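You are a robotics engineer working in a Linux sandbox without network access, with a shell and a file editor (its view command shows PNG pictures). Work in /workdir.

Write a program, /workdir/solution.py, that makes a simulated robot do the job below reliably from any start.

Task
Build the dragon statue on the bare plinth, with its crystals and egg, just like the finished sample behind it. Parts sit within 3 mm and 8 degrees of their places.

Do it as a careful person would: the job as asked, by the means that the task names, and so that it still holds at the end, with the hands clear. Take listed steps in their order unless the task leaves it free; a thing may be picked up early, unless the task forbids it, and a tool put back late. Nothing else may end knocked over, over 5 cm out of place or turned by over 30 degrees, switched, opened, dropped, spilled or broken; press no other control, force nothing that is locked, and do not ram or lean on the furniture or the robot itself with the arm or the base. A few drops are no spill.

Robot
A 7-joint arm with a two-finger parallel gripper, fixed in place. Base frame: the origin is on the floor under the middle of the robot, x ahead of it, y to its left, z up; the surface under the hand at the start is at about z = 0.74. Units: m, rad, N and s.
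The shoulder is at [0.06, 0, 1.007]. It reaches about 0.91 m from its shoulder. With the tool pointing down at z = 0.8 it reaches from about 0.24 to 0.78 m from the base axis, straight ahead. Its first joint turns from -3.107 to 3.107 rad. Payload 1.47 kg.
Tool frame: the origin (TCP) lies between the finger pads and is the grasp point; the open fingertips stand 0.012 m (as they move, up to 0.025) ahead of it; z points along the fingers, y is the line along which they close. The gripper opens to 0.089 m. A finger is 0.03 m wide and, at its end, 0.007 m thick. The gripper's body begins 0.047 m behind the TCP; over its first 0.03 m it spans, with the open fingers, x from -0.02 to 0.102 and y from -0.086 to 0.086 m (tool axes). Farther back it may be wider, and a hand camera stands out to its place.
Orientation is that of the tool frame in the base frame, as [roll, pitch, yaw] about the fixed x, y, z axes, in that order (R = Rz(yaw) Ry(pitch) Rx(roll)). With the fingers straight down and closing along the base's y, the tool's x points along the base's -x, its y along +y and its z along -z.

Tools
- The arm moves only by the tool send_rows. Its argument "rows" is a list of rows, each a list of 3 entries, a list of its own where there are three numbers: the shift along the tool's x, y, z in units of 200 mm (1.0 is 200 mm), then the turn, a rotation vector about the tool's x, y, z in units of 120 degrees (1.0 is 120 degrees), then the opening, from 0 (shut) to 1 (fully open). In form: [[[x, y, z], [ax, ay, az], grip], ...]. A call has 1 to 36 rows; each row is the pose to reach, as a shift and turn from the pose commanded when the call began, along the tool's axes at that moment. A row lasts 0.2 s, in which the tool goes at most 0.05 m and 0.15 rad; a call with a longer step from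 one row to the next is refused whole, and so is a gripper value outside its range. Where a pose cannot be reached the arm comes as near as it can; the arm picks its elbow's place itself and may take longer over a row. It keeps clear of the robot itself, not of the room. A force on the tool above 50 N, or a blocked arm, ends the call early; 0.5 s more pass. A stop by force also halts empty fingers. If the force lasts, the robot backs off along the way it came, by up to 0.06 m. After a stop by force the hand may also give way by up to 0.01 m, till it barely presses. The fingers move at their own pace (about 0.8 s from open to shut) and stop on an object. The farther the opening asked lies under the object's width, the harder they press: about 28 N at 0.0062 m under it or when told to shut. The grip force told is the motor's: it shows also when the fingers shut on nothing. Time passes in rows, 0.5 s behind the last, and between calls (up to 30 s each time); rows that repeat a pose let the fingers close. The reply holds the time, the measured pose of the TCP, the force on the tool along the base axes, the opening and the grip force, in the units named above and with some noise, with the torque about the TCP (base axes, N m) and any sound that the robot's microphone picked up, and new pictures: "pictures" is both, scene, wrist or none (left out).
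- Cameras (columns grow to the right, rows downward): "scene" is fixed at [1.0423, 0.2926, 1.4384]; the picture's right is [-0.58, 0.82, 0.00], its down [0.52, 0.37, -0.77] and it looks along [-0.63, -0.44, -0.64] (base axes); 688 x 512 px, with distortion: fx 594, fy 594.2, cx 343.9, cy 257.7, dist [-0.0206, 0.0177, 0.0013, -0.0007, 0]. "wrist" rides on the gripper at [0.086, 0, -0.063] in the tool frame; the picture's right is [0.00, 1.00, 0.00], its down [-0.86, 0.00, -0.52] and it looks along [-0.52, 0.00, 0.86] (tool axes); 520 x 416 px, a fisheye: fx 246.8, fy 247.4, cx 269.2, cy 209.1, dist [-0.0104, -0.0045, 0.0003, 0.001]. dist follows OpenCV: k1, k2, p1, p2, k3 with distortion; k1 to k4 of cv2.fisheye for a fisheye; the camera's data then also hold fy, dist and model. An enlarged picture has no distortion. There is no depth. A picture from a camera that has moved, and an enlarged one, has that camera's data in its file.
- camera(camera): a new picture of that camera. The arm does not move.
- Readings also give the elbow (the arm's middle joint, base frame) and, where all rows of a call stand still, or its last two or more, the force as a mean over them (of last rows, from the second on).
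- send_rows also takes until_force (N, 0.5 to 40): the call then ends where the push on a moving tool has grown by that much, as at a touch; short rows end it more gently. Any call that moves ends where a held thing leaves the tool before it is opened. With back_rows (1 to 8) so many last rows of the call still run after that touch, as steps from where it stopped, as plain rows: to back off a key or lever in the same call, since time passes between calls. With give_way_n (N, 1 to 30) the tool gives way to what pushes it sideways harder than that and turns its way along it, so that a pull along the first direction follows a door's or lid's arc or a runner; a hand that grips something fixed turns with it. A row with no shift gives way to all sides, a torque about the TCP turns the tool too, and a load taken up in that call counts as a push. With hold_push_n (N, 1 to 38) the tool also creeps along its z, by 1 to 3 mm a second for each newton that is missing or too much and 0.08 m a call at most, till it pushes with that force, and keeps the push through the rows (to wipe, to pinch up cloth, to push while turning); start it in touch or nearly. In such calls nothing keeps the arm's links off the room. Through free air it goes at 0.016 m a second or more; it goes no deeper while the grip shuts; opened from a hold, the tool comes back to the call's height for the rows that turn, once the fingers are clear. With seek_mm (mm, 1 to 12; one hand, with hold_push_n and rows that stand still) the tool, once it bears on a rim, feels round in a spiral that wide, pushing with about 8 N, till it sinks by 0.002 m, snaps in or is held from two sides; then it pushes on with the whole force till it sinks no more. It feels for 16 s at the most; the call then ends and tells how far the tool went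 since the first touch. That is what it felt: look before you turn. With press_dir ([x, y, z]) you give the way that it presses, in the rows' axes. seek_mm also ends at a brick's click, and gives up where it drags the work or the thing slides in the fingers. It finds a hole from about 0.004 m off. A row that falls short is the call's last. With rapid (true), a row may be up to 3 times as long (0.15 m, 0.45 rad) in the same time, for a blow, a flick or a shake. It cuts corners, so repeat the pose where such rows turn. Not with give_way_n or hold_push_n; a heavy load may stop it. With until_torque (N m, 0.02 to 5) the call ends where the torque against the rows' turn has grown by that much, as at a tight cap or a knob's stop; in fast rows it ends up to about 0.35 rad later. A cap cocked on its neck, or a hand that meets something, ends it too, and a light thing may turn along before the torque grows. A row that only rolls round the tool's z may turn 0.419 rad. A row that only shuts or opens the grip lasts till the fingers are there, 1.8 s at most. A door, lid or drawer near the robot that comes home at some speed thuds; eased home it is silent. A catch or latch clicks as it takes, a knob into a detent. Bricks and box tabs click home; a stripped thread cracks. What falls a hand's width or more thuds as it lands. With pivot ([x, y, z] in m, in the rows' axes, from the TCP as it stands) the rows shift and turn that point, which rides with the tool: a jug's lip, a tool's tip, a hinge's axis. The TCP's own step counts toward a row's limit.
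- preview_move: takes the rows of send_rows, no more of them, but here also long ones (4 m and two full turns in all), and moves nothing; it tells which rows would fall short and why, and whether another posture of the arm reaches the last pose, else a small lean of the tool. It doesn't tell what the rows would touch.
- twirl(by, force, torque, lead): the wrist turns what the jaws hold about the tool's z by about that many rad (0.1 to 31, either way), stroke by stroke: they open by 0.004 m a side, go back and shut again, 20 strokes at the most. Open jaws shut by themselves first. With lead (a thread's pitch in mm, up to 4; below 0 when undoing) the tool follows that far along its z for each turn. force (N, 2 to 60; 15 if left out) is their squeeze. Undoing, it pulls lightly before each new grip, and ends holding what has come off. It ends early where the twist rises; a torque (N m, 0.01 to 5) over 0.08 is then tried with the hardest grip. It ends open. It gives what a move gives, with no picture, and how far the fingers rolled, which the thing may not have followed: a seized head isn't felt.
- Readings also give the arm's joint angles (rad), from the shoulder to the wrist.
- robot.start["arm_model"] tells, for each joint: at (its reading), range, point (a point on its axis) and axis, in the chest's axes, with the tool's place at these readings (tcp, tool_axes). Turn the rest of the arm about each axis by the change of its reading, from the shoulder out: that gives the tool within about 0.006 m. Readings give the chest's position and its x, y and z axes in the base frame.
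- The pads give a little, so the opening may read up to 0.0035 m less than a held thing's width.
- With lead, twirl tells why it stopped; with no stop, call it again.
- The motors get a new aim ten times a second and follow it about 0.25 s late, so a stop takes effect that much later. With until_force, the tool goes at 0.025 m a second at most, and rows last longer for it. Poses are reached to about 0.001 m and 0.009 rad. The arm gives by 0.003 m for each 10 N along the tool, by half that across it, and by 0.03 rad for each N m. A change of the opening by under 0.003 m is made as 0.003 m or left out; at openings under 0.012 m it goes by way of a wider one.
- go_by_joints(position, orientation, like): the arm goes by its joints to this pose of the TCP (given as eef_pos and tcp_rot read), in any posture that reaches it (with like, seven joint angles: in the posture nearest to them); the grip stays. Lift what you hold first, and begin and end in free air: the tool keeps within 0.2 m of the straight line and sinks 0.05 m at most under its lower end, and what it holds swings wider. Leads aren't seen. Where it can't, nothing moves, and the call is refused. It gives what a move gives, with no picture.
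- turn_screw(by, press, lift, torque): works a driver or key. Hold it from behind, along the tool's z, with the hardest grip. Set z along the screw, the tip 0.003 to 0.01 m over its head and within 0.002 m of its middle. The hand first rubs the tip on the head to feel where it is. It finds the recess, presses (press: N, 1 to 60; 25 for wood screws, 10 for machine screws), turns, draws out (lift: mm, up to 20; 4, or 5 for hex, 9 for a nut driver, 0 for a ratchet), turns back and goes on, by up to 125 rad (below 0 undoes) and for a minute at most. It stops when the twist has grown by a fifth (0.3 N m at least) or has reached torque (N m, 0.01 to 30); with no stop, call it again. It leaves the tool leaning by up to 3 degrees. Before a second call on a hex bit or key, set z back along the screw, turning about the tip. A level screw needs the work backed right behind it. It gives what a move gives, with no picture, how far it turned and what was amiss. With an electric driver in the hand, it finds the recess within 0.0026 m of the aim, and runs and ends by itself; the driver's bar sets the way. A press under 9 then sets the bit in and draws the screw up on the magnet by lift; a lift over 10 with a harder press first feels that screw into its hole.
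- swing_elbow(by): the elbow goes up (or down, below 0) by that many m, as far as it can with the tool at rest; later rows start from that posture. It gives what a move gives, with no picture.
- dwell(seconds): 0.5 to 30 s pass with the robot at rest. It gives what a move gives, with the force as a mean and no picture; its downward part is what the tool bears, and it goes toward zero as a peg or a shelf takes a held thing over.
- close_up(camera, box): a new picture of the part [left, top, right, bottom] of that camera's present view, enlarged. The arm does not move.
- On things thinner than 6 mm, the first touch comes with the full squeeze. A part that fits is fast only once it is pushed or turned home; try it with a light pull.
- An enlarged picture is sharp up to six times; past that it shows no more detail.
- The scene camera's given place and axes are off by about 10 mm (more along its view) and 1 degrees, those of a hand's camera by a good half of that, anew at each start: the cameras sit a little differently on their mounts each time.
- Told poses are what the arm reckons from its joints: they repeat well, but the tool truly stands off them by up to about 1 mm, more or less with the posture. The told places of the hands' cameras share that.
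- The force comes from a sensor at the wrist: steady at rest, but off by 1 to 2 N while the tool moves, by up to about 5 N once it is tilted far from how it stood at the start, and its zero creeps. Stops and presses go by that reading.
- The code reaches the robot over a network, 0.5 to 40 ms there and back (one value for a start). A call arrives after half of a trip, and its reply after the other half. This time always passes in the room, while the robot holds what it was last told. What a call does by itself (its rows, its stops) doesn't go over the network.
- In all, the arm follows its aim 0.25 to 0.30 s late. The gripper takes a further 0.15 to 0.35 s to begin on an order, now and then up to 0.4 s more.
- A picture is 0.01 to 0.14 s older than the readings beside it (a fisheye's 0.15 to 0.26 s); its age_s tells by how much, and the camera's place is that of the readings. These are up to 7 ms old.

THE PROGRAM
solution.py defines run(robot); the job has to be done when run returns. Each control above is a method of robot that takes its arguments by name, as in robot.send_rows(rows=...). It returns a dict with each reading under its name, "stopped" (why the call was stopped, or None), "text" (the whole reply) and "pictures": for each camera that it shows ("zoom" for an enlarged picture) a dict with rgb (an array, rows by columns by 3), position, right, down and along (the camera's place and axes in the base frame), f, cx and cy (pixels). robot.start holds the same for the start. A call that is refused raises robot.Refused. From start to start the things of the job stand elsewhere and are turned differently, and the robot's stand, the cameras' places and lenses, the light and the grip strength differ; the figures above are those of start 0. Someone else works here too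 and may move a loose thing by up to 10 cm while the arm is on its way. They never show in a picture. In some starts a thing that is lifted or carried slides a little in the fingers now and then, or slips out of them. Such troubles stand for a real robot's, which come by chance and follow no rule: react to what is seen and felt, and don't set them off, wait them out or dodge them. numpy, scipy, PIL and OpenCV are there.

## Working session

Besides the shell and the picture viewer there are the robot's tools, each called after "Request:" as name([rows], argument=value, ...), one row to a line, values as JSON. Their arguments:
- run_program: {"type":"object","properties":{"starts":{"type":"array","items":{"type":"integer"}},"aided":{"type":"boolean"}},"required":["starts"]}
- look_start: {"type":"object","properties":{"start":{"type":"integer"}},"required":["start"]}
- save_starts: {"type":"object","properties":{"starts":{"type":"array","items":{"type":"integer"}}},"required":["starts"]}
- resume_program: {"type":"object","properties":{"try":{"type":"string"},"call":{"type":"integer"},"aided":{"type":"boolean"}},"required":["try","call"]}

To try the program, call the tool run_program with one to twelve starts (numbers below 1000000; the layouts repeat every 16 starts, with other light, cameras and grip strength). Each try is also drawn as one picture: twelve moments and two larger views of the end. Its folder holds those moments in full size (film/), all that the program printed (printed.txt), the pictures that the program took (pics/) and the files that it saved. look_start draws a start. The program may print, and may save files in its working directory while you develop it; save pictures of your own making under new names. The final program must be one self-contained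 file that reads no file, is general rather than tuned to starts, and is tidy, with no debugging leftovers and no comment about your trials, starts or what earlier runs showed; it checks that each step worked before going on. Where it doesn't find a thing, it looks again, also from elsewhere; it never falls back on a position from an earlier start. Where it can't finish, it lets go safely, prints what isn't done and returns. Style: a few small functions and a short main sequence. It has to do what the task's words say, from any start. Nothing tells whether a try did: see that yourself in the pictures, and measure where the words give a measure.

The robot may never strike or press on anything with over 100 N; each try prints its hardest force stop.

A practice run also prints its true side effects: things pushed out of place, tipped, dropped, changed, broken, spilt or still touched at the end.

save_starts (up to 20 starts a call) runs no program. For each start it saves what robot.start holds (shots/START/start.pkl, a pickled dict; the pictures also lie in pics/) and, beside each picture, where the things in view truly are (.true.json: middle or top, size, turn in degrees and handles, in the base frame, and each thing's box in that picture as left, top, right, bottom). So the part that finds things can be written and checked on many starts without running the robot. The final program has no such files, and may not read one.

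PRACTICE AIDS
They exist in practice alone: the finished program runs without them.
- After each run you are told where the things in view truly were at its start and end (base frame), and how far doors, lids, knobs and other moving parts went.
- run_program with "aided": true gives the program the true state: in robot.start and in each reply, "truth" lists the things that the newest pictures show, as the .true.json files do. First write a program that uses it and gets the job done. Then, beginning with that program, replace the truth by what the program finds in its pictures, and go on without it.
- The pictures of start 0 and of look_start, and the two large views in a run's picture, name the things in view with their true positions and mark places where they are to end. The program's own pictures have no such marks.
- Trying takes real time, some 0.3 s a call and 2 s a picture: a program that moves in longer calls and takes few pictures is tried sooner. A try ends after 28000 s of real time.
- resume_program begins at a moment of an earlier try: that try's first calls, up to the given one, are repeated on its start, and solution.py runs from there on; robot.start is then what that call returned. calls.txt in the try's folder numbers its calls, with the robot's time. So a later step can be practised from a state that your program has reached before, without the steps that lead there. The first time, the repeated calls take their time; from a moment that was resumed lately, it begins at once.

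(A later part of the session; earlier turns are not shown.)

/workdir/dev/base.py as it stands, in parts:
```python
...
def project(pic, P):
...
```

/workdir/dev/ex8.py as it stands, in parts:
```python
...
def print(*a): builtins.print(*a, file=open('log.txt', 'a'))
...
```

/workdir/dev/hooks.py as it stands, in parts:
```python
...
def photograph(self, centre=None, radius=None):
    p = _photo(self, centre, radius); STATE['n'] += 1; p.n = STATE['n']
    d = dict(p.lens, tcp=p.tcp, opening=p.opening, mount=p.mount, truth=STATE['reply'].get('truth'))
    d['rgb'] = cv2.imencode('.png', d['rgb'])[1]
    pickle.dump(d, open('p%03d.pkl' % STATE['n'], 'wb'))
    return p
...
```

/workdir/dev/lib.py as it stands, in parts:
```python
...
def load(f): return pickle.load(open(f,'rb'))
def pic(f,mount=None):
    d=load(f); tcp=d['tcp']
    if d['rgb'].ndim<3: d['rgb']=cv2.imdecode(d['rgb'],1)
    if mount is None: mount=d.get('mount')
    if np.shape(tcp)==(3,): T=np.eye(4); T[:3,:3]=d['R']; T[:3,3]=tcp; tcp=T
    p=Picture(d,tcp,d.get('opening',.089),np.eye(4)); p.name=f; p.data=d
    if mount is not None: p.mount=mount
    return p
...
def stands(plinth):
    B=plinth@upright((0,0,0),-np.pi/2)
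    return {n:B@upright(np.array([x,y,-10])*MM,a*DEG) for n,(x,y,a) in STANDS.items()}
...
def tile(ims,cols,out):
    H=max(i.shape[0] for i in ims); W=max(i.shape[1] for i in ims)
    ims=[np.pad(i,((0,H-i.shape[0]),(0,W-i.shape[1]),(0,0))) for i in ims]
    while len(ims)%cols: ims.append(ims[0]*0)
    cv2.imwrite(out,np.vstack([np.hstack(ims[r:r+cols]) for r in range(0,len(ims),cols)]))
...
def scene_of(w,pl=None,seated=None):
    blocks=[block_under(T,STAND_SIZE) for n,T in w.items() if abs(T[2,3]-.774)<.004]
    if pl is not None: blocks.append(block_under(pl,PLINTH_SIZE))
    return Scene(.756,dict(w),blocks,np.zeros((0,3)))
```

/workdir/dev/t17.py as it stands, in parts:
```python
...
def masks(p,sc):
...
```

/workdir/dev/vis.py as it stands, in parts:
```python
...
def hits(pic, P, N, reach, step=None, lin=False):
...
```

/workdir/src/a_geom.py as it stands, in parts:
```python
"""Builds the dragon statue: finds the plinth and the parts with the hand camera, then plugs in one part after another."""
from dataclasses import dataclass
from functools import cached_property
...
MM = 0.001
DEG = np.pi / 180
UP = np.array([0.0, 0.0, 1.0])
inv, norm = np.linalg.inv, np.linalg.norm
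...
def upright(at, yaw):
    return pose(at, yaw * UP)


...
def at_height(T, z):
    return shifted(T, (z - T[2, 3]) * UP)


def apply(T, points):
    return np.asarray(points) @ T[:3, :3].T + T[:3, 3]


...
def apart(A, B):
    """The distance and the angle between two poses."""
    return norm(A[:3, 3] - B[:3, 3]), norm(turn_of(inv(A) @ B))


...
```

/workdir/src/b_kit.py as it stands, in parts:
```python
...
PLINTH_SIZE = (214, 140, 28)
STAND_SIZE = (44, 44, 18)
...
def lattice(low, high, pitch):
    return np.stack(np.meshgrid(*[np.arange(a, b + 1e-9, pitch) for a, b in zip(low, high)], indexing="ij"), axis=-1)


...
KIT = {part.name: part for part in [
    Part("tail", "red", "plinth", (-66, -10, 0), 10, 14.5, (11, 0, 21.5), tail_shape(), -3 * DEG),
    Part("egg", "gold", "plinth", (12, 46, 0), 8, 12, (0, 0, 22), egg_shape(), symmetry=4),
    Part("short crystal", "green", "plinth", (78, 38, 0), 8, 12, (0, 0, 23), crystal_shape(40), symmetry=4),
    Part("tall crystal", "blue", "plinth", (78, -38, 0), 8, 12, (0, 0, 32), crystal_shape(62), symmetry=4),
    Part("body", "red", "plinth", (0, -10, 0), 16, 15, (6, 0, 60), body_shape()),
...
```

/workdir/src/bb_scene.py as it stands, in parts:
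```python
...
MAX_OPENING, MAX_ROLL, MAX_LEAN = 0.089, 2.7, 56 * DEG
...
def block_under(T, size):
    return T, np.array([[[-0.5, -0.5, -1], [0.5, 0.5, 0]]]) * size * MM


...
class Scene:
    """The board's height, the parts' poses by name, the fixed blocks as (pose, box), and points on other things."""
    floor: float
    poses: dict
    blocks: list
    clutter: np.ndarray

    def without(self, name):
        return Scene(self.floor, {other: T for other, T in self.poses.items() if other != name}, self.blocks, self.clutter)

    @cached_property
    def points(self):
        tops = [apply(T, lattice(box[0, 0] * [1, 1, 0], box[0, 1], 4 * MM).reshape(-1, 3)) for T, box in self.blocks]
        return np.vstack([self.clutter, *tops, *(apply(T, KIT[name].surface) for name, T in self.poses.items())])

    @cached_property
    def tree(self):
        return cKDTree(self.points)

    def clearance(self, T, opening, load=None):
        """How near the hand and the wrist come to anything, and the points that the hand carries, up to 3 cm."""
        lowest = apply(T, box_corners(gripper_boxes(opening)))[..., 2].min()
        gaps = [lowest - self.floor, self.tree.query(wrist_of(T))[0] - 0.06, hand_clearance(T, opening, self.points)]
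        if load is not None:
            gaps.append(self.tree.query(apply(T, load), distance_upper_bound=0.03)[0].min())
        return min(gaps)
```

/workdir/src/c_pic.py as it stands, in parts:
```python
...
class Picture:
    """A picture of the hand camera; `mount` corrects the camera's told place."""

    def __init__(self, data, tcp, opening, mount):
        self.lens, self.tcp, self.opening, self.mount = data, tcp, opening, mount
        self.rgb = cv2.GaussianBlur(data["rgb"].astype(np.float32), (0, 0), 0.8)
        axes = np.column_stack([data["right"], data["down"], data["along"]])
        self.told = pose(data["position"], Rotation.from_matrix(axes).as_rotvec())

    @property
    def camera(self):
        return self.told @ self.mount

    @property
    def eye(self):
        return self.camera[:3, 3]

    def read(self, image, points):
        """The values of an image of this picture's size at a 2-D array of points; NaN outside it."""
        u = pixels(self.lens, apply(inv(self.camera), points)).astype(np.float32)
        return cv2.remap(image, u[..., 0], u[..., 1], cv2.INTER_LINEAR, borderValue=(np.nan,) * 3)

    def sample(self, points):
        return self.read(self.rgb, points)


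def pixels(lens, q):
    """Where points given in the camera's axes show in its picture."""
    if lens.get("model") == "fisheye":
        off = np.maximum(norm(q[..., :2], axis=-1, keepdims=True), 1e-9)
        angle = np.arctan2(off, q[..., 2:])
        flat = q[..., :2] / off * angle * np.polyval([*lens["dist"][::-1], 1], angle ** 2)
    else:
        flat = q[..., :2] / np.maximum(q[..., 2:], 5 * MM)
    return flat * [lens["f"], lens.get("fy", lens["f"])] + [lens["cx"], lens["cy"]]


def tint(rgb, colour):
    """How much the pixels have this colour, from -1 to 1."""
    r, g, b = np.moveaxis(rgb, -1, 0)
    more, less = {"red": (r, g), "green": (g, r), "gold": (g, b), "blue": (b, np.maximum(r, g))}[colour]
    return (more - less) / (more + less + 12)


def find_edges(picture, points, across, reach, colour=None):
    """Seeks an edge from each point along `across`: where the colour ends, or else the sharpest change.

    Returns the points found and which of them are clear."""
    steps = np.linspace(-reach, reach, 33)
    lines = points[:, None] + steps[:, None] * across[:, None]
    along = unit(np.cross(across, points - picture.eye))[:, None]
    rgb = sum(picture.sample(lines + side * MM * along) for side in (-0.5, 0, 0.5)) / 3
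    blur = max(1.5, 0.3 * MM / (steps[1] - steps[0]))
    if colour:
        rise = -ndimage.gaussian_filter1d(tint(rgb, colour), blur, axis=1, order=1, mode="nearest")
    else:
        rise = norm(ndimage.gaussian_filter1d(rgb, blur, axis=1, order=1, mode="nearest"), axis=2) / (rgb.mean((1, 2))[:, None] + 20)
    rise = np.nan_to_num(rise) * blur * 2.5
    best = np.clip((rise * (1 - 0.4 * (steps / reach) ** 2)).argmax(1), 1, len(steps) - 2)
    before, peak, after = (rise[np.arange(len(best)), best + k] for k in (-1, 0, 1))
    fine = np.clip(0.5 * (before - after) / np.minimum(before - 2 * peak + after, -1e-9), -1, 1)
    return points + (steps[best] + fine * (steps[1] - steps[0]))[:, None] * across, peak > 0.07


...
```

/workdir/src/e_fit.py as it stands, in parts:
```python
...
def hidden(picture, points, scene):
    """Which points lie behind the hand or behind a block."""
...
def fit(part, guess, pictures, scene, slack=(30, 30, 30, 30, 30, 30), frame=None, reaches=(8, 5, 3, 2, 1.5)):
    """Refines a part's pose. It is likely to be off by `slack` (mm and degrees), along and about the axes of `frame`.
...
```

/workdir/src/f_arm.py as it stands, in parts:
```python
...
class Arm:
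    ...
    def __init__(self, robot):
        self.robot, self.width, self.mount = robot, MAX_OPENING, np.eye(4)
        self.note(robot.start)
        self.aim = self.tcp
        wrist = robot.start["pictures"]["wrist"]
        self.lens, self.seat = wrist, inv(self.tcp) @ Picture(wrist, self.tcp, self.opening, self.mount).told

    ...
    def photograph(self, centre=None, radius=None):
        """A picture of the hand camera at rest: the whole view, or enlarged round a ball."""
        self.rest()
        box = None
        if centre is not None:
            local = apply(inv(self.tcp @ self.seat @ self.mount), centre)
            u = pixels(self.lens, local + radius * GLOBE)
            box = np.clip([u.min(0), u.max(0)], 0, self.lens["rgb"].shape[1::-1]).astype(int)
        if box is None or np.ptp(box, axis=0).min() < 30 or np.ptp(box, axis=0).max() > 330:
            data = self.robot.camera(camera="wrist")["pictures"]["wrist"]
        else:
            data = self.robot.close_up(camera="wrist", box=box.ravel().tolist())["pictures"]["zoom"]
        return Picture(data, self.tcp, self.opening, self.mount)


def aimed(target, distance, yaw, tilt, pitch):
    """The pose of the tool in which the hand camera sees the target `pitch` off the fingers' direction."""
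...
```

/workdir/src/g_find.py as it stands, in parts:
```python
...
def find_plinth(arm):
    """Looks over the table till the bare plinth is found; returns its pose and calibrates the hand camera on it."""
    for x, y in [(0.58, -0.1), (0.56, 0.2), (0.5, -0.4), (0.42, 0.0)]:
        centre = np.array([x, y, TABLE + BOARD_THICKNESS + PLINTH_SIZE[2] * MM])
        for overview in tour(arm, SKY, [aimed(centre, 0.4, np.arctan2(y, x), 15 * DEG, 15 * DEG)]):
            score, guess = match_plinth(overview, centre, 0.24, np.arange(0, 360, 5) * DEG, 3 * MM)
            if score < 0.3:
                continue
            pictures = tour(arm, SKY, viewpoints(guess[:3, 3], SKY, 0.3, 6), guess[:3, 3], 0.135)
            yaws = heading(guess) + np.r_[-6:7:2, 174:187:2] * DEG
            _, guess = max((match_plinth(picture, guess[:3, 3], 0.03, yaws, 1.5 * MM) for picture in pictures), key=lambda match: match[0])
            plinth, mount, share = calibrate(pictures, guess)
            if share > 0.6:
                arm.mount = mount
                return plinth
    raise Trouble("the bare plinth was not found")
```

```bash
cd /workdir; python3 - <<'E'
s=open('src/c_pic.py').read()
s=s.replace('''    """A picture of the hand camera; `mount` corrects the camera's told place."""

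    def __init__(self, data, tcp, opening, mount):
        self.lens, self.tcp, self.opening, self.mount = data, tcp, opening, mount
        self.rgb = cv2.GaussianBlur(data["rgb"].astype(np.float32), (0, 0), 0.8)
''','''    """A picture of the hand camera; `mount` corrects the camera's told place and `gains` its colour cast."""

    def __init__(self, data, tcp, opening, mount, gains=1):
        self.lens, self.tcp, self.opening, self.mount = data, tcp, opening, mount
        self.rgb = cv2.GaussianBlur((data["rgb"] * gains).astype(np.float32), (0, 0), 0.8)
''')
a=s.index('    def read('); b=s.index('def pixels')
s=s[:a]+'''    def project(self, points):
        return pixels(self.lens, apply(inv(self.camera), points)).astype(np.float32)

    def sample(self, points):
        """The colours at a 2-D array of points; NaN outside the picture."""
        return cv2.remap(self.rgb, self.project(points), None, cv2.INTER_LINEAR, borderValue=(np.nan,) * 3)


'''+s[b:]
open('src/c_pic.py','w').write(s)
s=open('src/f_arm.py').read()
s=s.replace("self.robot, self.width, self.mount = robot, MAX_OPENING, np.eye(4)","self.robot, self.width, self.mount, self.gains = robot, MAX_OPENING, np.eye(4), np.ones(3)")
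s=s.replace("return Picture(data, self.tcp, self.opening, self.mount)\n\n\n","return Picture(data, self.tcp, self.opening, self.mount, self.gains)\n\n\n")
open('src/f_arm.py','w').write(s)
s=open('src/d_plinth.py').read()
s+='''def colour_gains(pictures, plinth):
    """The gains that make the plinth's top grey."""
    top = apply(plinth, lattice((-0.09, -0.05, 0), (0.09, 0.05, 0), 0.01)[:, :, 0])
    grey = np.nanmedian([picture.sample(top) for picture in pictures], axis=(0, 1, 2))
    return grey.mean() / grey


'''
open('src/d_plinth.py','w').write(s)
s=open('src/g_find.py').read()
s=s.replace("arm.mount = mount","arm.mount, arm.gains = mount, colour_gains(pictures, plinth)")
s+='''def colour_map(picture, scene):
    """For each pixel the number of its colour in TINTS, counted from 1; 0 for none, UNSEEN for what is known already."""
    labels = np.select([tint(picture.rgb, colour) > least for colour, least in TINTS.items()], range(1, len(TINTS) + 1)).astype(np.uint8)
    known = np.zeros_like(labels)
    u = picture.project(scene.things).round().astype(int)
    u = u[((u >= 0) & (u < known.shape[::-1])).all(1)]
    known[u[:, 1], u[:, 0]] = UNSEEN
    known[picture.rgb.max(2) < 4] = UNSEEN
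    return np.maximum(cv2.dilate(labels, np.ones((2, 2))), cv2.dilate(known, np.ones((5, 5))))


def carve(pictures, scene, low, high, pitch):
    """The lumps of new things in a box of space, as (colour, points): places that show one colour from nearly all sides."""
    maps = [colour_map(picture, scene) for picture in pictures]
    heights = np.arange(low[2], high[2], pitch)
    floor = lattice(low, [*high[:2], low[2]], pitch)[:, :, 0]
    volume = np.zeros((len(heights), *floor.shape[:2]), np.uint8)
    for layer, z in zip(volume, heights - low[2]):
        votes = np.array([cv2.remap(labels, picture.project(floor + z * UP), None, cv2.INTER_NEAREST, borderValue=UNSEEN)
                          for picture, labels in zip(pictures, maps)])
        for number in range(1, len(TINTS) + 1):
            likely = (votes == number).sum(0) >= np.maximum(3, (votes == 0).sum(0))
            if likely.any():
                against = (votes[:, likely] == 0) & ~np.array([hidden(picture, floor[likely] + z * UP, scene) for picture in pictures])
                layer[likely] = np.where((votes[:, likely] == number).sum(0) > 3 * against.sum(0), number, layer[likely])
    lumps = []
    for number, colour in enumerate(TINTS, 1):
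        labels, count = ndimage.label(ndimage.binary_dilation(volume == number))
        lumps += [(colour, np.argwhere((labels == k) & (volume == number))[:, [1, 2, 0]] * pitch + low) for k in range(1, count + 1)]
    return [(colour, points) for colour, points in lumps if len(points) * pitch ** 3 > 1500 * MM ** 3]


def guesses(part, lump, turns):
    """Poses that put the part on the lump, one for each turn, and how badly each covers it."""
    own, seen = part.inside - part.centre_of_mass, lump - lump.mean(0)
    own_few, seen_few = (points[np.random.default_rng(0).choice(len(points), 120)] for points in (own, seen))
    costs = cKDTree(seen).query(own_few @ turns.transpose(0, 2, 1))[0].mean(1) + cKDTree(own).query(seen_few @ turns)[0].mean(1)
    poses = np.tile(np.eye(4), (len(turns), 1, 1))
    poses[:, :3, :3], poses[:, :3, 3] = turns, lump.mean(0) - turns @ part.centre_of_mass
    return poses, costs


'''
s=s.replace("SKY = ","TINTS, UNSEEN = {\"red\": 0.31, \"green\": 0.2, \"blue\": 0.15, \"gold\": 0.33}, 255\nSKY = ")
open('src/g_find.py','w').write(s)
s=open('src/bb_scene.py').read()
s=s.replace('''    @cached_property
    def points(self):
        tops = [apply(T, lattice(box[0, 0] * [1, 1, 0], box[0, 1], 4 * MM).reshape(-1, 3)) for T, box in self.blocks]
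        return np.vstack([self.clutter, *tops, *(apply(T, KIT[name].surface) for name, T in self.poses.items())])
''','''    @cached_property
    def things(self):
        return np.vstack([self.clutter, *(apply(T, KIT[name].surface) for name, T in self.poses.items())])

    @cached_property
    def points(self):
        return np.vstack([self.things, *(apply(T, lattice(box[0, 0] * [1, 1, 0], box[0, 1], 4 * MM).reshape(-1, 3)) for T, box in self.blocks)])
''')
open('src/bb_scene.py','w').write(s)
s=open('dev/lib.py').read()
s=s.replace("def pic(f,mount=None):","def pic(f,mount=None,gains=None):").replace("d.get('opening',.089),np.eye(4));","d.get('opening',.089),np.eye(4),d.get('gains',1) if gains is None else gains);")
open('dev/lib.py','w').write(s)
s=open('dev/hooks.py').read()
s=s.replace("mount=p.mount,","mount=p.mount, gains=self.gains,")
open('dev/hooks.py','w').write(s)
E
cat > dev/t18.py <<'E'
from lib import *
import lib
ims=[]
for run in sorted(glob.glob('runs/014*')):
    pl,m=load(run+'/cal.pkl'); g=colour_gains([pic(f'{run}/p{k:03d}.pkl',m) for k in range(2,8)],pl); pics=[pic(f'{run}/p{k:03d}.pkl',m,g) for k in range(8,18)]
    sc=Scene(pl[2,3]-.028,{},[block_under(pl,PLINTH_SIZE)],np.zeros((0,3))); t=time.time()
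    lo=pl[:3,3]+[-.2,-.38,-.024]
    L=carve(pics,sc,lo,pl[:3,3]+[.36,.38,.18],4*MM); print(run,g,'%.1fs'%(time.time()-t),[(c[0],len(p)) for c,p in L])
    im=np.zeros((380,400,3),np.uint8)
    for c,p in L:
        q=((p-lo)/2/MM).astype(int)
        for a in q: col=np.array({'red':(0,0,1),'green':(0,1,0),'blue':(1,.3,0),'gold':(0,1,1)}[c])*min(255,100+a[2]*3); im[a[1]:a[1]+2,a[0]:a[0]+2]=col; im[a[1]:a[1]+2,290+a[2]:292+a[2]]=col
    ims.append(im)
    if '33' in run or '36' in run:
      for n,part in KIT.items():
        R=np.array([(pl@upright((0,0,0),k*90*DEG))[:3,:3] for k in range(4)]); res=[]
        for c,p in L:
            if c==part.colour:
                P,cs=guesses(part,p,R); res+=[(c_/MM,norm((T-stands(pl)[n])[:2,3])/MM,apart(T,stands(pl)[n])[1]/DEG) for T,c_ in zip(P,cs)]
        print('   ',n,[tuple(round(float(v),1) for v in r) for r in sorted(res)[:5]])
tile(ims,4,'v/a.png')
E
python3 dev/t18.py
```

```text
runs/014_start32 [1.06 1.08 0.88] 11.7s [('r', 4688), ('r', 96), ('r', 559), ('r', 296), ('r', 246), ('r', 96130), ('r', 1138), ('r', 1398), ('r', 886), ('r', 54), ('r', 562), ('r', 163), ('r', 131), ('r', 179), ('r', 74), ('r', 94), ('r', 102), ('r', 125), ('r', 49), ('r', 25), ('r', 48), ('r', 83), ('g', 267), ('g', 167), ('g', 47), ('g', 58), ('b', 205629), ('b', 243), ('b', 170), ('b', 27), ('b', 28), ('b', 93), ('b', 164), ('b', 147), ('b', 43), ('b', 191), ('b', 27), ('b', 73), ('b', 95), ('g', 68), ('g', 102)]
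runs/014_start33 [1.   1.12 0.91] 11.2s [('r', 5052), ('r', 98), ('r', 635), ('r', 341), ('r', 248), ('r', 991), ('r', 52957), ('r', 29), ('r', 1107), ('r', 6332), ('r', 729), ('r', 28), ('r', 855), ('r', 73), ('r', 150), ('r', 30), ('r', 41), ('r', 34), ('g', 292), ('g', 169), ('g', 203), ('g', 103), ('b', 285), ('b', 231622), ('b', 28), ('b', 148), ('b', 104), ('b', 51), ('b', 199), ('b', 42), ('b', 47), ('b', 32), ('b', 36), ('b', 31), ('b', 33), ('b', 30), ('g', 168), ('g', 85)]
    tail [(6.0, 1.5, 0.0), (10.1, 374.8, 0.0), (10.5, 487.3, 90.0), (10.8, 354.8, 180.0), (11.6, 674.3, 0.0)]
    egg [(4.5, 369.1, 90.0), (4.6, 369.1, 180.0), (4.7, 369.1, 90.0), (4.7, 369.1, 0.0), (4.8, 1.3, 90.0)]
    short crystal [(3.9, 0.6, 180.0), (3.9, 0.1, 90.0), (3.9, 0.7, 0.0), (4.0, 0.9, 90.0), (4.7, 588.4, 180.0)]
    tall crystal [(4.7, 2.3, 90.0), (4.9, 1.9, 0.0), (4.9, 2.5, 180.0), (4.9, 2.2, 90.0), (7.7, 421.4, 180.0)]
    body [(5.1, 1.4, 0.0), (5.5, 1.1, 180.0), (7.1, 1.7, 90.0), (7.2, 0.4, 90.0), (10.3, 560.2, 90.0)]
    neck [(5.0, 2.6, 0.0), (5.7, 1.2, 90.0), (5.8, 3.0, 90.0), (5.9, 460.1, 90.0), (6.2, 456.0, 90.0)]
    right wing [(4.4, 1.4, 0.0), (13.7, 424.0, 90.0), (14.9, 64.6, 180.0), (15.5, 120.2, 90.0), (16.3, 312.4, 90.0)]
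    left wing [(4.2, 0.5, 0.0), (12.7, 442.9, 90.0), (14.0, 64.8, 180.0), (14.4, 448.2, 0.0), (15.5, 235.2, 180.0)]
    head [(4.9, 2.9, 0.0), (5.3, 13.0, 180.0), (6.2, 359.9, 90.0), (6.7, 148.2, 180.0), (6.8, 140.4, 0.0)]
runs/014_start34 [0.97 1.09 0.95] 11.0s [('r', 3777), ('r', 122), ('r', 643), ('r', 354), ('r', 260), ('r', 1458), ('r', 85319), ('r', 948), ('r', 1580), ('r', 545), ('r', 87), ('r', 289), ('r', 140), ('r', 186), ('r', 274), ('r', 125), ('r', 83), ('r', 94), ('r', 35), ('r', 45), ('r', 57), ('r', 37), ('r', 39), ('r', 76), ('g', 253), ('g', 77), ('g', 160), ('g', 73), ('b', 203295), ('b', 222), ('b', 301), ('b', 65), ('b', 79), ('b', 48), ('b', 128), ('b', 28), ('b', 81), ('b', 25), ('b', 64), ('b', 26), ('b', 36), ('g', 161), ('g', 109)]
runs/014_start35 [1.04 1.1  0.89] 9.9s [('r', 3483), ('r', 510), ('r', 386), ('r', 400), ('r', 64265), ('r', 860), ('r', 68), ('r', 1708), ('r', 432), ('r', 300), ('r', 45), ('r', 88), ('r', 60), ('r', 175), ('r', 141), ('r', 490), ('r', 78), ('r', 32), ('r', 85), ('r', 47), ('r', 70), ('r', 82), ('g', 42), ('g', 258), ('g', 232), ('g', 195), ('g', 112), ('g', 29), ('b', 163), ('b', 160100), ('b', 215), ('b', 62), ('b', 37), ('b', 74), ('b', 48), ('b', 343), ('b', 28), ('b', 59), ('b', 28), ('b', 76), ('g', 143), ('g', 151)]
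runs/014_start36 [0.93 1.11 0.97] 9.7s [('r', 4381), ('r', 120), ('r', 584), ('r', 420), ('r', 396), ('r', 1392), ('r', 64532), ('r', 34), ('r', 1188), ('r', 113), ('r', 145), ('r', 362), ('r', 742), ('r', 1781), ('r', 75), ('r', 114), ('r', 26), ('r', 29), ('r', 36), ('r', 39), ('r', 30), ('r', 41), ('r', 47), ('r', 51), ('r', 39), ('r', 34), ('r', 31), ('r', 33), ('r', 39), ('r', 42), ('r', 67), ('g', 239), ('g', 224), ('g', 280), ('g', 99), ('b', 125658), ('b', 43), ('b', 250), ('b', 81), ('b', 35), ('b', 644), ('b', 1535), ('b', 88), ('b', 26), ('b', 77), ('b', 79), ('b', 253), ('b', 33), ('b', 25), ('b', 44), ('b', 45), ('g', 158), ('g', 87)]
    tail [(5.2, 1.4, 0.0), (8.1, 370.7, 0.0), (9.5, 375.1, 0.0), (10.0, 586.5, 0.0), (10.3, 493.1, 90.0)]
    egg [(4.1, 361.4, 90.0), (4.2, 361.4, 180.0), (4.3, 361.4, 0.0), (4.3, 361.4, 90.0), (4.9, 2.5, 0.0)]
    short crystal [(3.8, 238.5, 0.0), (3.8, 238.8, 90.0), (3.9, 239.3, 180.0), (4.0, 239.0, 90.0), (4.3, 0.2, 90.0)]
    tall crystal [(4.5, 1.9, 90.0), (4.6, 1.6, 0.0), (4.6, 1.9, 90.0), (4.7, 2.2, 180.0), (8.9, 81.1, 0.0)]
    body [(5.1, 1.7, 0.0), (6.1, 2.7, 180.0), (7.2, 2.6, 90.0), (7.3, 1.8, 90.0), (10.0, 185.5, 180.0)]
    neck [(4.0, 1.9, 0.0), (4.8, 3.1, 90.0), (4.9, 1.2, 90.0), (5.6, 460.5, 90.0), (5.8, 2.7, 180.0)]
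    right wing [(5.0, 2.9, 0.0), (13.4, 423.1, 90.0), (14.2, 68.9, 180.0), (15.6, 120.2, 90.0), (16.2, 367.5, 180.0)]
    left wing [(5.8, 0.5, 0.0), (13.4, 446.3, 90.0), (14.6, 65.6, 180.0), (14.9, 448.1, 0.0), (15.8, 512.7, 180.0)]
    head [(5.2, 3.2, 0.0), (5.8, 13.3, 180.0), (5.8, 227.0, 0.0), (6.4, 222.2, 180.0), (6.6, 379.3, 90.0)]
runs/014_start37 [1.   1.09 0.92] 11.1s [('r', 4826), ('r', 95), ('r', 590), ('r', 362), ('r', 305), ('r', 73081), ('r', 1234), ('r', 1482), ('r', 5228), ('r', 36), ('r', 30), ('r', 111), ('r', 25), ('r', 202), ('r', 65), ('r', 47), ('r', 46), ('r', 326), ('r', 37), ('r', 99), ('r', 57), ('r', 71), ('g', 254), ('g', 182), ('g', 167), ('g', 93), ('b', 169930), ('b', 207), ('b', 97), ('b', 24), ('b', 63), ('b', 381), ('b', 535), ('b', 258), ('b', 27), ('b', 46), ('b', 55), ('b', 63), ('b', 47), ('g', 120), ('g', 160)]
runs/014_start38 [1.03 1.08 0.9 ] 11.5s [('r', 5055), ('r', 44), ('r', 604), ('r', 344), ('r', 1020), ('r', 55199), ('r', 260), ('r', 1138), ('r', 27), ('r', 5603), ('r', 161), ('r', 1404), ('r', 33), ('r', 27), ('r', 160), ('r', 62), ('r', 59), ('r', 32), ('g', 276), ('g', 70), ('g', 177), ('g', 106), ('b', 208861), ('b', 250), ('b', 184), ('b', 406), ('b', 34), ('b', 48), ('b', 47), ('b', 128), ('b', 137), ('b', 38), ('b', 36), ('b', 40), ('b', 37), ('b', 28), ('b', 91), ('g', 165), ('g', 134)]
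runs/014_start39 [1.   1.06 0.95] 10.8s [('r', 4801), ('r', 84), ('r', 571), ('r', 334), ('r', 312), ('r', 91198), ('r', 1121), ('r', 1503), ('r', 31), ('r', 324), ('r', 56), ('r', 760), ('r', 100), ('r', 34), ('r', 318), ('r', 48), ('r', 81), ('r', 45), ('r', 155), ('r', 24), ('r', 37), ('r', 26), ('r', 35), ('r', 56), ('r', 26), ('g', 251), ('g', 116), ('g', 175), ('g', 116), ('g', 39), ('b', 206), ('b', 69), ('b', 174975), ('b', 52), ('b', 117), ('b', 25), ('b', 367), ('b', 55), ('b', 138), ('b', 50), ('b', 27), ('b', 27), ('b', 55), ('b', 59), ('b', 51), ('b', 88), ('g', 116), ('g', 152)]
```

View /workdir/v/a.png

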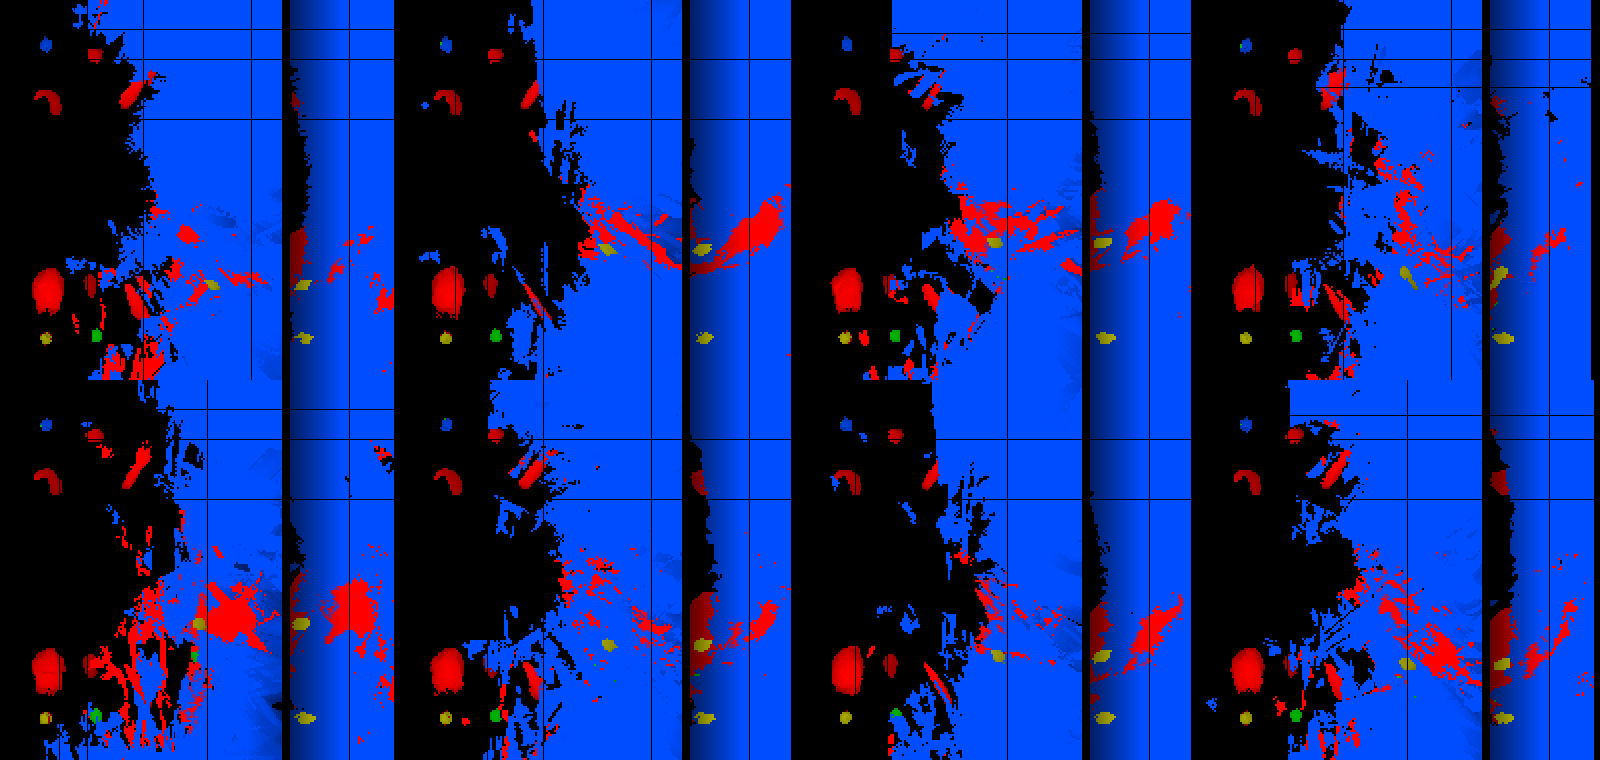

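```bash
cd /workdir; cat > dev/t19.py <<'E'
exec(open('dev/t17.py').read().split('def tint2')[0])
acc={}
for run in sorted(glob.glob('runs/014*')):
    pl,m=load(run+'/cal.pkl'); g=colour_gains([pic(f'{run}/p{k:03d}.pkl',m) for k in range(2,8)],pl); sc=scene_of(stands(pl),pl); pics=[pic(f'{run}/p{k:03d}.pkl',m,g) for k in range(8,18)]
    for p in pics:
        l=masks(p,sc)
        for name,ids in [('board',[1]),('stand',[2])]+[(n,[10+k]) for k,n in enumerate(sc.poses)]:
            acc.setdefault(name,[]).append(p.rgb[cv2.erode(np.isin(l,ids).astype(np.uint8),np.ones((3,3)))>0])
        s=p.sample(apply(pl,lattice((-.35,-.4,-.044),(-.1,-.17,-.044),.01)[:,:,0])).reshape(-1,3); acc.setdefault('table',[]).append(s[s.min(1)>15])
c=lambda a,b:(a-b)/(a+b+12)
for n,v in acc.items():
    v=np.vstack(v); r,g,b=v.T; q=[3,15,50,85,97]
    print('%-14s'%n,np.median(v,0).astype(int),'rg',(100*np.percentile(c(r,g),q)).astype(int),'rb',(100*np.percentile(c(r,b),q)).astype(int),'gb',(100*np.percentile(c(g,b),q)).astype(int))
E
python3 dev/t19.py
```

```text
board          [85 96 98] rg [-9 -7 -5  0  3] rb [-14  -9  -5   0   4] gb [-7 -4  0  2  6]
stand          [106  74  52] rg [ 6 11 17 23 28] rb [10 20 30 41 51] gb [-3  4 15 23 30]
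head           [138  36  36] rg [18 34 52 67 72] rb [27 38 53 65 71] gb [-20 -12   0  13  26]
tail           [129  31  28] rg [27 36 56 68 72] rb [35 45 58 68 73] gb [-20 -10   4  16  44]
left wing      [97 29 16] rg [27 40 47 61 69] rb [27 44 61 74 78] gb [-19 -10  13  41  51]
right wing     [114  37  19] rg [26 36 45 61 68] rb [23 41 62 74 79] gb [-13  -2  12  43  53]
egg            [80 42 11] rg [ 7 15 27 33 37] rb [28 43 65 75 80] gb [10 26 45 58 67]
short crystal  [32 93 63] rg [-65 -59 -43 -13   6] rb [-55 -46 -28   4  21] gb [ 2  9 15 27 35]
tall crystal   [ 31  56 108] rg [-45 -40 -24   1  15] rb [-70 -65 -52 -22   2] gb [-51 -39 -29 -19  -8]
neck           [98 31 29] rg [ 9 17 50 67 72] rb [22 30 51 69 74] gb [-34 -10   7  21  27]
body           [113  20  22] rg [10 40 60 71 74] rb [20 36 58 69 74] gb [-25 -16  -2   9  23]
table          [112 105 145] rg [ 0  0  2  4 23] rb [-16 -14 -12 -10  17] gb [-21 -19 -14 -10  -5]
```

```bash
cd /workdir; python3 - <<'E'
s=open('src/c_pic.py').read()
a=s.index('def tint'); b=s.index('def find_edges')
s=s[:a]+'''def tint(rgb, colour):
    """How much the pixels have this colour: about 0 for grey, 0.5 for the colour in full."""
    r, g, b = np.moveaxis(rgb, -1, 0)
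    rg, rb, gb = ((more - less) / (more + less + 12) for more, less in ((r, g), (r, b), (g, b)))
    return np.minimum(*{"red": (rg, rb + 0.1), "green": (-rg, gb + 0.25), "blue": (-rb, 0.25 - rg), "gold": (gb, 0.7 - rg)}[colour])


'''+s[b:]
open('src/c_pic.py','w').write(s)
s=open('src/g_find.py').read()
s=s.replace('{"red": 0.31, "green": 0.2, "blue": 0.15, "gold": 0.33}','{"gold": 0.32, "red": 0.32, "green": 0.2, "blue": 0.27}')
open('src/g_find.py','w').write(s)
E
sed -i "s/if '33' in run or '36' in run/if 0/" dev/t18.py; python3 dev/t18.py
```

```text
runs/014_start32 [1.06 1.08 0.88] 2.6s [('g', 104), ('r', 4598), ('r', 136), ('r', 535), ('r', 285), ('r', 21545), ('r', 353), ('r', 193), ('r', 894), ('r', 1349), ('r', 25), ('g', 262), ('g', 168), ('b', 569), ('b', 226)]
runs/014_start33 [1.   1.12 0.91] 2.6s [('g', 159), ('g', 65), ('r', 4956), ('r', 110), ('r', 620), ('r', 326), ('r', 952), ('r', 21498), ('r', 317), ('r', 1014), ('r', 195), ('r', 25), ('g', 290), ('g', 168), ('b', 772), ('b', 321), ('b', 44)]
runs/014_start34 [0.97 1.09 0.95] 2.7s [('g', 152), ('g', 44), ('r', 3659), ('r', 185), ('r', 618), ('r', 337), ('r', 238), ('r', 1416), ('r', 23705), ('r', 177), ('r', 852), ('r', 114), ('r', 58), ('r', 43), ('g', 253), ('g', 158), ('b', 572), ('b', 230)]
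runs/014_start35 [1.04 1.1  0.89] 2.4s [('g', 158), ('g', 25), ('r', 3369), ('r', 152), ('r', 479), ('r', 376), ('r', 386), ('r', 18925), ('r', 51), ('r', 1318), ('r', 786), ('r', 69), ('r', 32), ('g', 258), ('g', 189), ('g', 25), ('b', 616), ('b', 249)]
runs/014_start36 [0.93 1.11 0.97] 2.3s [('g', 127), ('g', 75), ('r', 4229), ('r', 124), ('r', 541), ('r', 406), ('r', 381), ('r', 1281), ('r', 13528), ('r', 1157), ('r', 53), ('r', 38), ('r', 63), ('g', 238), ('g', 221), ('b', 691), ('b', 273)]
runs/014_start37 [1.   1.09 0.92] 2.6s [('g', 152), ('g', 26), ('r', 4763), ('r', 179), ('r', 570), ('r', 340), ('r', 257), ('r', 24968), ('r', 1048), ('r', 1447), ('r', 51), ('g', 245), ('g', 183), ('b', 697), ('b', 255), ('b', 114)]
runs/014_start38 [1.03 1.08 0.9 ] 2.3s [('g', 150), ('g', 106), ('g', 93), ('r', 4963), ('r', 77), ('r', 585), ('r', 334), ('r', 980), ('r', 20776), ('r', 677), ('r', 236), ('r', 1026), ('r', 31), ('g', 271), ('g', 177), ('b', 589), ('b', 316)]
runs/014_start39 [1.   1.06 0.95] 2.5s [('g', 143), ('g', 30), ('g', 111), ('r', 4717), ('r', 145), ('r', 559), ('r', 322), ('r', 288), ('r', 23606), ('r', 941), ('r', 1452), ('g', 250), ('g', 175), ('b', 574), ('b', 284)]
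```

View /workdir/v/a.png

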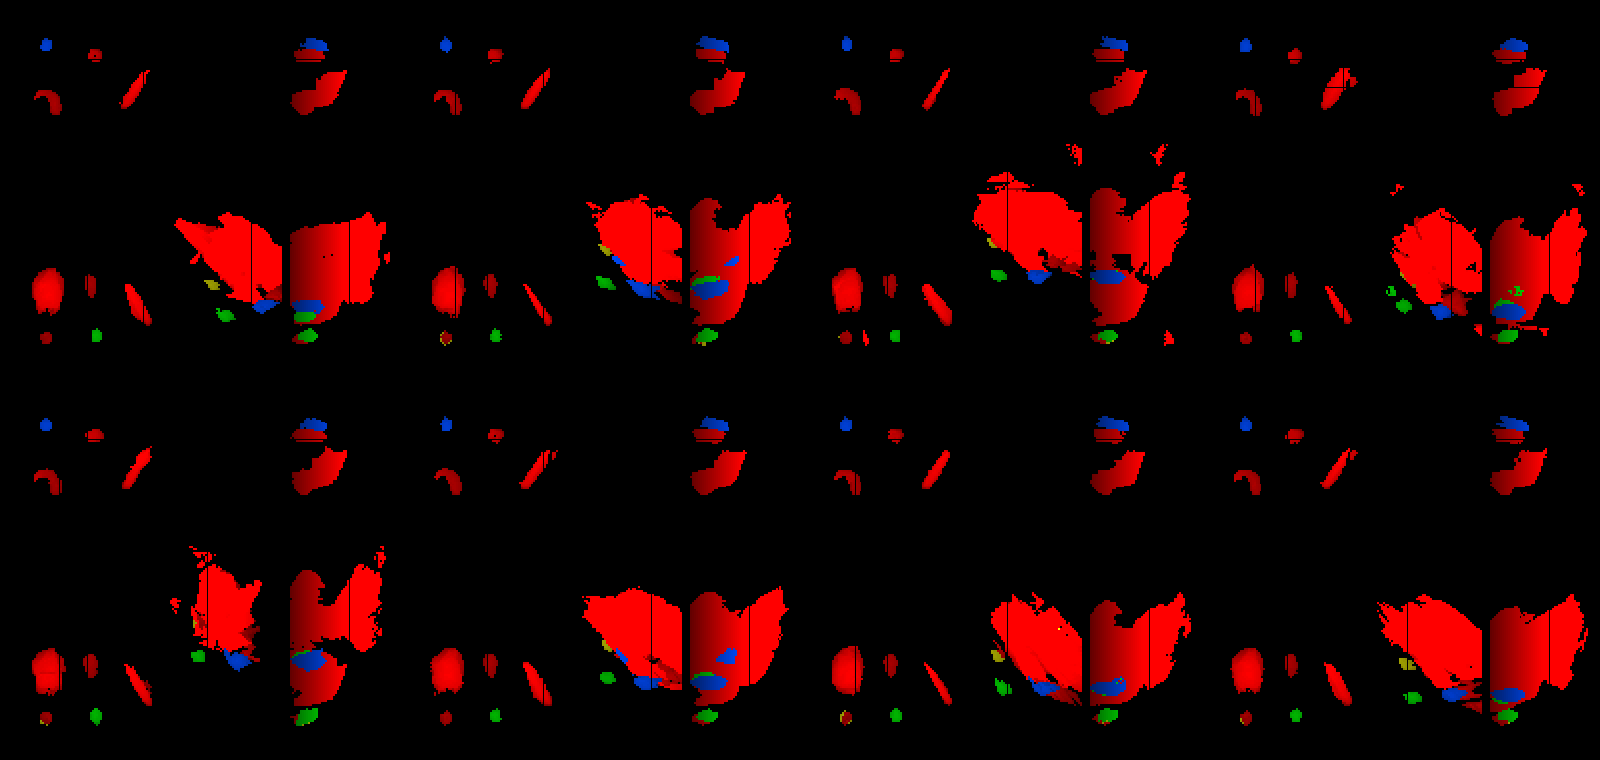

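```bash
cd /workdir; python3 - <<'E'
s=open('src/g_find.py').read()
s=s.replace('{"gold": 0.32, "red": 0.32, "green": 0.2, "blue": 0.27}','{"red": 0.32, "blue": 0.27, "green": 0.2, "gold": 0.3}')
s=s.replace('''    labels = np.select([tint(picture.rgb, colour) > least for colour, least in TINTS.items()], range(1, len(TINTS) + 1)).astype(np.uint8)
''','''    labels = np.max([number * (tint(picture.rgb, colour) > TINTS[colour]) for number, colour in enumerate(TINTS, 1)], axis=0).astype(np.uint8)
''')
a=s.index('        for number in range(1, len(TINTS) + 1):'); b=s.index('    lumps = []')
s=s[:a]+'''        hits = np.array([(votes == number).sum(0) for number in range(1, len(TINTS) + 1)])
        likely = hits.max(0) >= np.maximum(3, (votes == 0).sum(0))
        against = (votes[:, likely] == 0) & ~np.array([hidden(picture, floor[likely] + z * UP, scene) for picture in pictures])
        layer[likely] = (1 + hits[:, likely].argmax(0)) * (hits[:, likely].max(0) > 3 * against.sum(0))
'''+s[b:]
s+='''def spot_on_stand(part, lumps, pictures, scene, plinth):
    """The likeliest pose of the part upright on a stand that is square to the plinth, and the share of its outline that agrees."""
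    turns = np.array([(plinth @ upright((0, 0, 0), k * 90 * DEG))[:3, :3] for k in range(4 // part.symmetry)])
    options = [pair for colour, lump in lumps if colour == part.colour for pair in zip(*guesses(part, lump, turns))]
    fits = []
    for T, _ in sorted(options, key=lambda pair: pair[1])[:5]:
        T = at_height(T, scene.floor + STAND_SIZE[2] * MM)
        fits.append(fit(part, T, pictures, scene.with_stand(T), slack=(20, 20, 1, 0, 0, 0), reaches=(6, 4, 3)))
    return max(fits, key=lambda result: result[1], default=(None, 0))


'''
open('src/g_find.py','w').write(s)
s=open('src/bb_scene.py').read()
s=s.replace('''    @cached_property
    def things''','''    def with_stand(self, T):
        return replace(self, blocks=self.blocks + [block_under(T, STAND_SIZE)])

    @cached_property
    def things''').replace("return Scene(self.floor, {other: T for other, T in self.poses.items() if other != name}, self.blocks, self.clutter)","return replace(self, poses={other: T for other, T in self.poses.items() if other != name})")
open('src/bb_scene.py','w').write(s)
s=open('src/a_geom.py').read()
s=s.replace("import dataclass","import dataclass, replace")
open('src/a_geom.py','w').write(s)
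E
cat > dev/t20.py <<'E'
from lib import *
import lib
_fit=lib.fit; F=[]
def f(*a,**k): r=_fit(*a,**k); F.append(r); return r
lib.fit=f
for run in sorted(glob.glob('runs/014*')):
    pl,m=load(run+'/cal.pkl'); g=colour_gains([pic(f'{run}/p{k:03d}.pkl',m) for k in range(2,8)],pl); pics=[pic(f'{run}/p{k:03d}.pkl',m,g) for k in range(8,18)]
    sc=Scene(pl[2,3]-.028,{},[block_under(pl,PLINTH_SIZE)],np.zeros((0,3))); t=time.time()
    L=carve(pics,sc,pl[:3,3]+[-.2,-.38,-.024],pl[:3,3]+[.36,.38,.18],4*MM)
    L=[(c,p) for c,p in L if p[:,0].mean()<pl[0,3]+.16]; out=run[-2:]
    for n,part in KIT.items():
        F.clear(); T,s=spot_on_stand(part,L,pics,sc,pl); d,a=apart(T,stands(pl)[n])
        out+=' | %s %.1f%s %.2f/%.2f'%(n[:4],d/MM,'' if a<.1 else ' WRONG',s,([0]+sorted(x[1] for x in F))[-2])
    print(out,'%.0fs'%(time.time()-t))
E
python3 dev/t20.py
```

```text
32 | tail 0.7 0.32/0.06 | egg 2.8 0.07/0.00 | shor 1.9 0.09/0.00 | tall 2.1 0.20/0.00 | body 1.5 0.17/0.08 | neck 0.3 0.11/0.05 | righ 3.7 0.14/0.04 | left 4.3 0.17/0.05 | head 1.3 0.25/0.12 8s
33 | tail 0.8 0.36/0.10 | egg 2.5 0.10/0.00 | shor 0.8 0.14/0.00 | tall 0.8 0.39/0.00 | body 1.6 0.25/0.10 | neck 0.5 0.24/0.12 | righ 3.1 0.19/0.03 | left 3.2 0.42/0.10 | head 1.4 0.27/0.17 8s
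34 | tail 1.4 0.27/0.08 | egg 2.0 0.14/0.00 | shor 0.8 0.15/0.00 | tall 1.5 0.21/0.00 | body 1.6 0.26/0.10 | neck 2.2 0.09/0.07 | righ 2.5 0.15/0.05 | left 2.8 0.22/0.04 | head 1.3 0.32/0.14 9s
35 | tail 1.0 0.30/0.08 | egg 1.0 0.10/0.00 | shor 1.2 0.13/0.00 | tall 0.9 0.34/0.00 | body 1.5 0.28/0.09 | neck 1.3 0.29/0.11 | righ 2.7 0.25/0.05 | left 2.1 0.23/0.04 | head 1.0 0.34/0.14 9s
36 | tail 1.0 0.40/0.10 | egg 1.6 0.16/0.00 | shor 1.0 0.15/0.00 | tall 0.6 0.43/0.00 | body 2.2 0.32/0.10 | neck 0.6 0.39/0.25 | righ 2.0 0.29/0.08 | left 2.4 0.26/0.04 | head 1.3 0.38/0.19 9s
37 | tail 1.0 0.34/0.09 | egg 2.1 0.19/0.00 | shor 1.8 0.18/0.00 | tall 1.9 0.23/0.00 | body 1.5 0.30/0.13 | neck 0.7 0.22/0.09 | righ 1.8 0.19/0.08 | left 1.7 0.28/0.05 | head 1.7 0.40/0.17 9s
38 | tail 0.8 0.43/0.12 | egg 2.2 0.12/0.00 | shor 0.9 0.16/0.00 | tall 1.1 0.37/0.00 | body 1.0 0.29/0.12 | neck 0.9 0.17/0.12 | righ 2.5 0.21/0.04 | left 2.7 0.45/0.16 | head 0.9 0.38/0.21 8s
39 | tail 1.1 0.40/0.11 | egg 2.2 0.20/0.00 | shor 1.0 0.18/0.00 | tall 1.5 0.26/0.00 | body 1.6 0.36/0.12 | neck 0.7 0.24/0.09 | righ 2.9 0.18/0.07 | left 2.8 0.28/0.05 | head 1.6 0.42/0.20 9s
```

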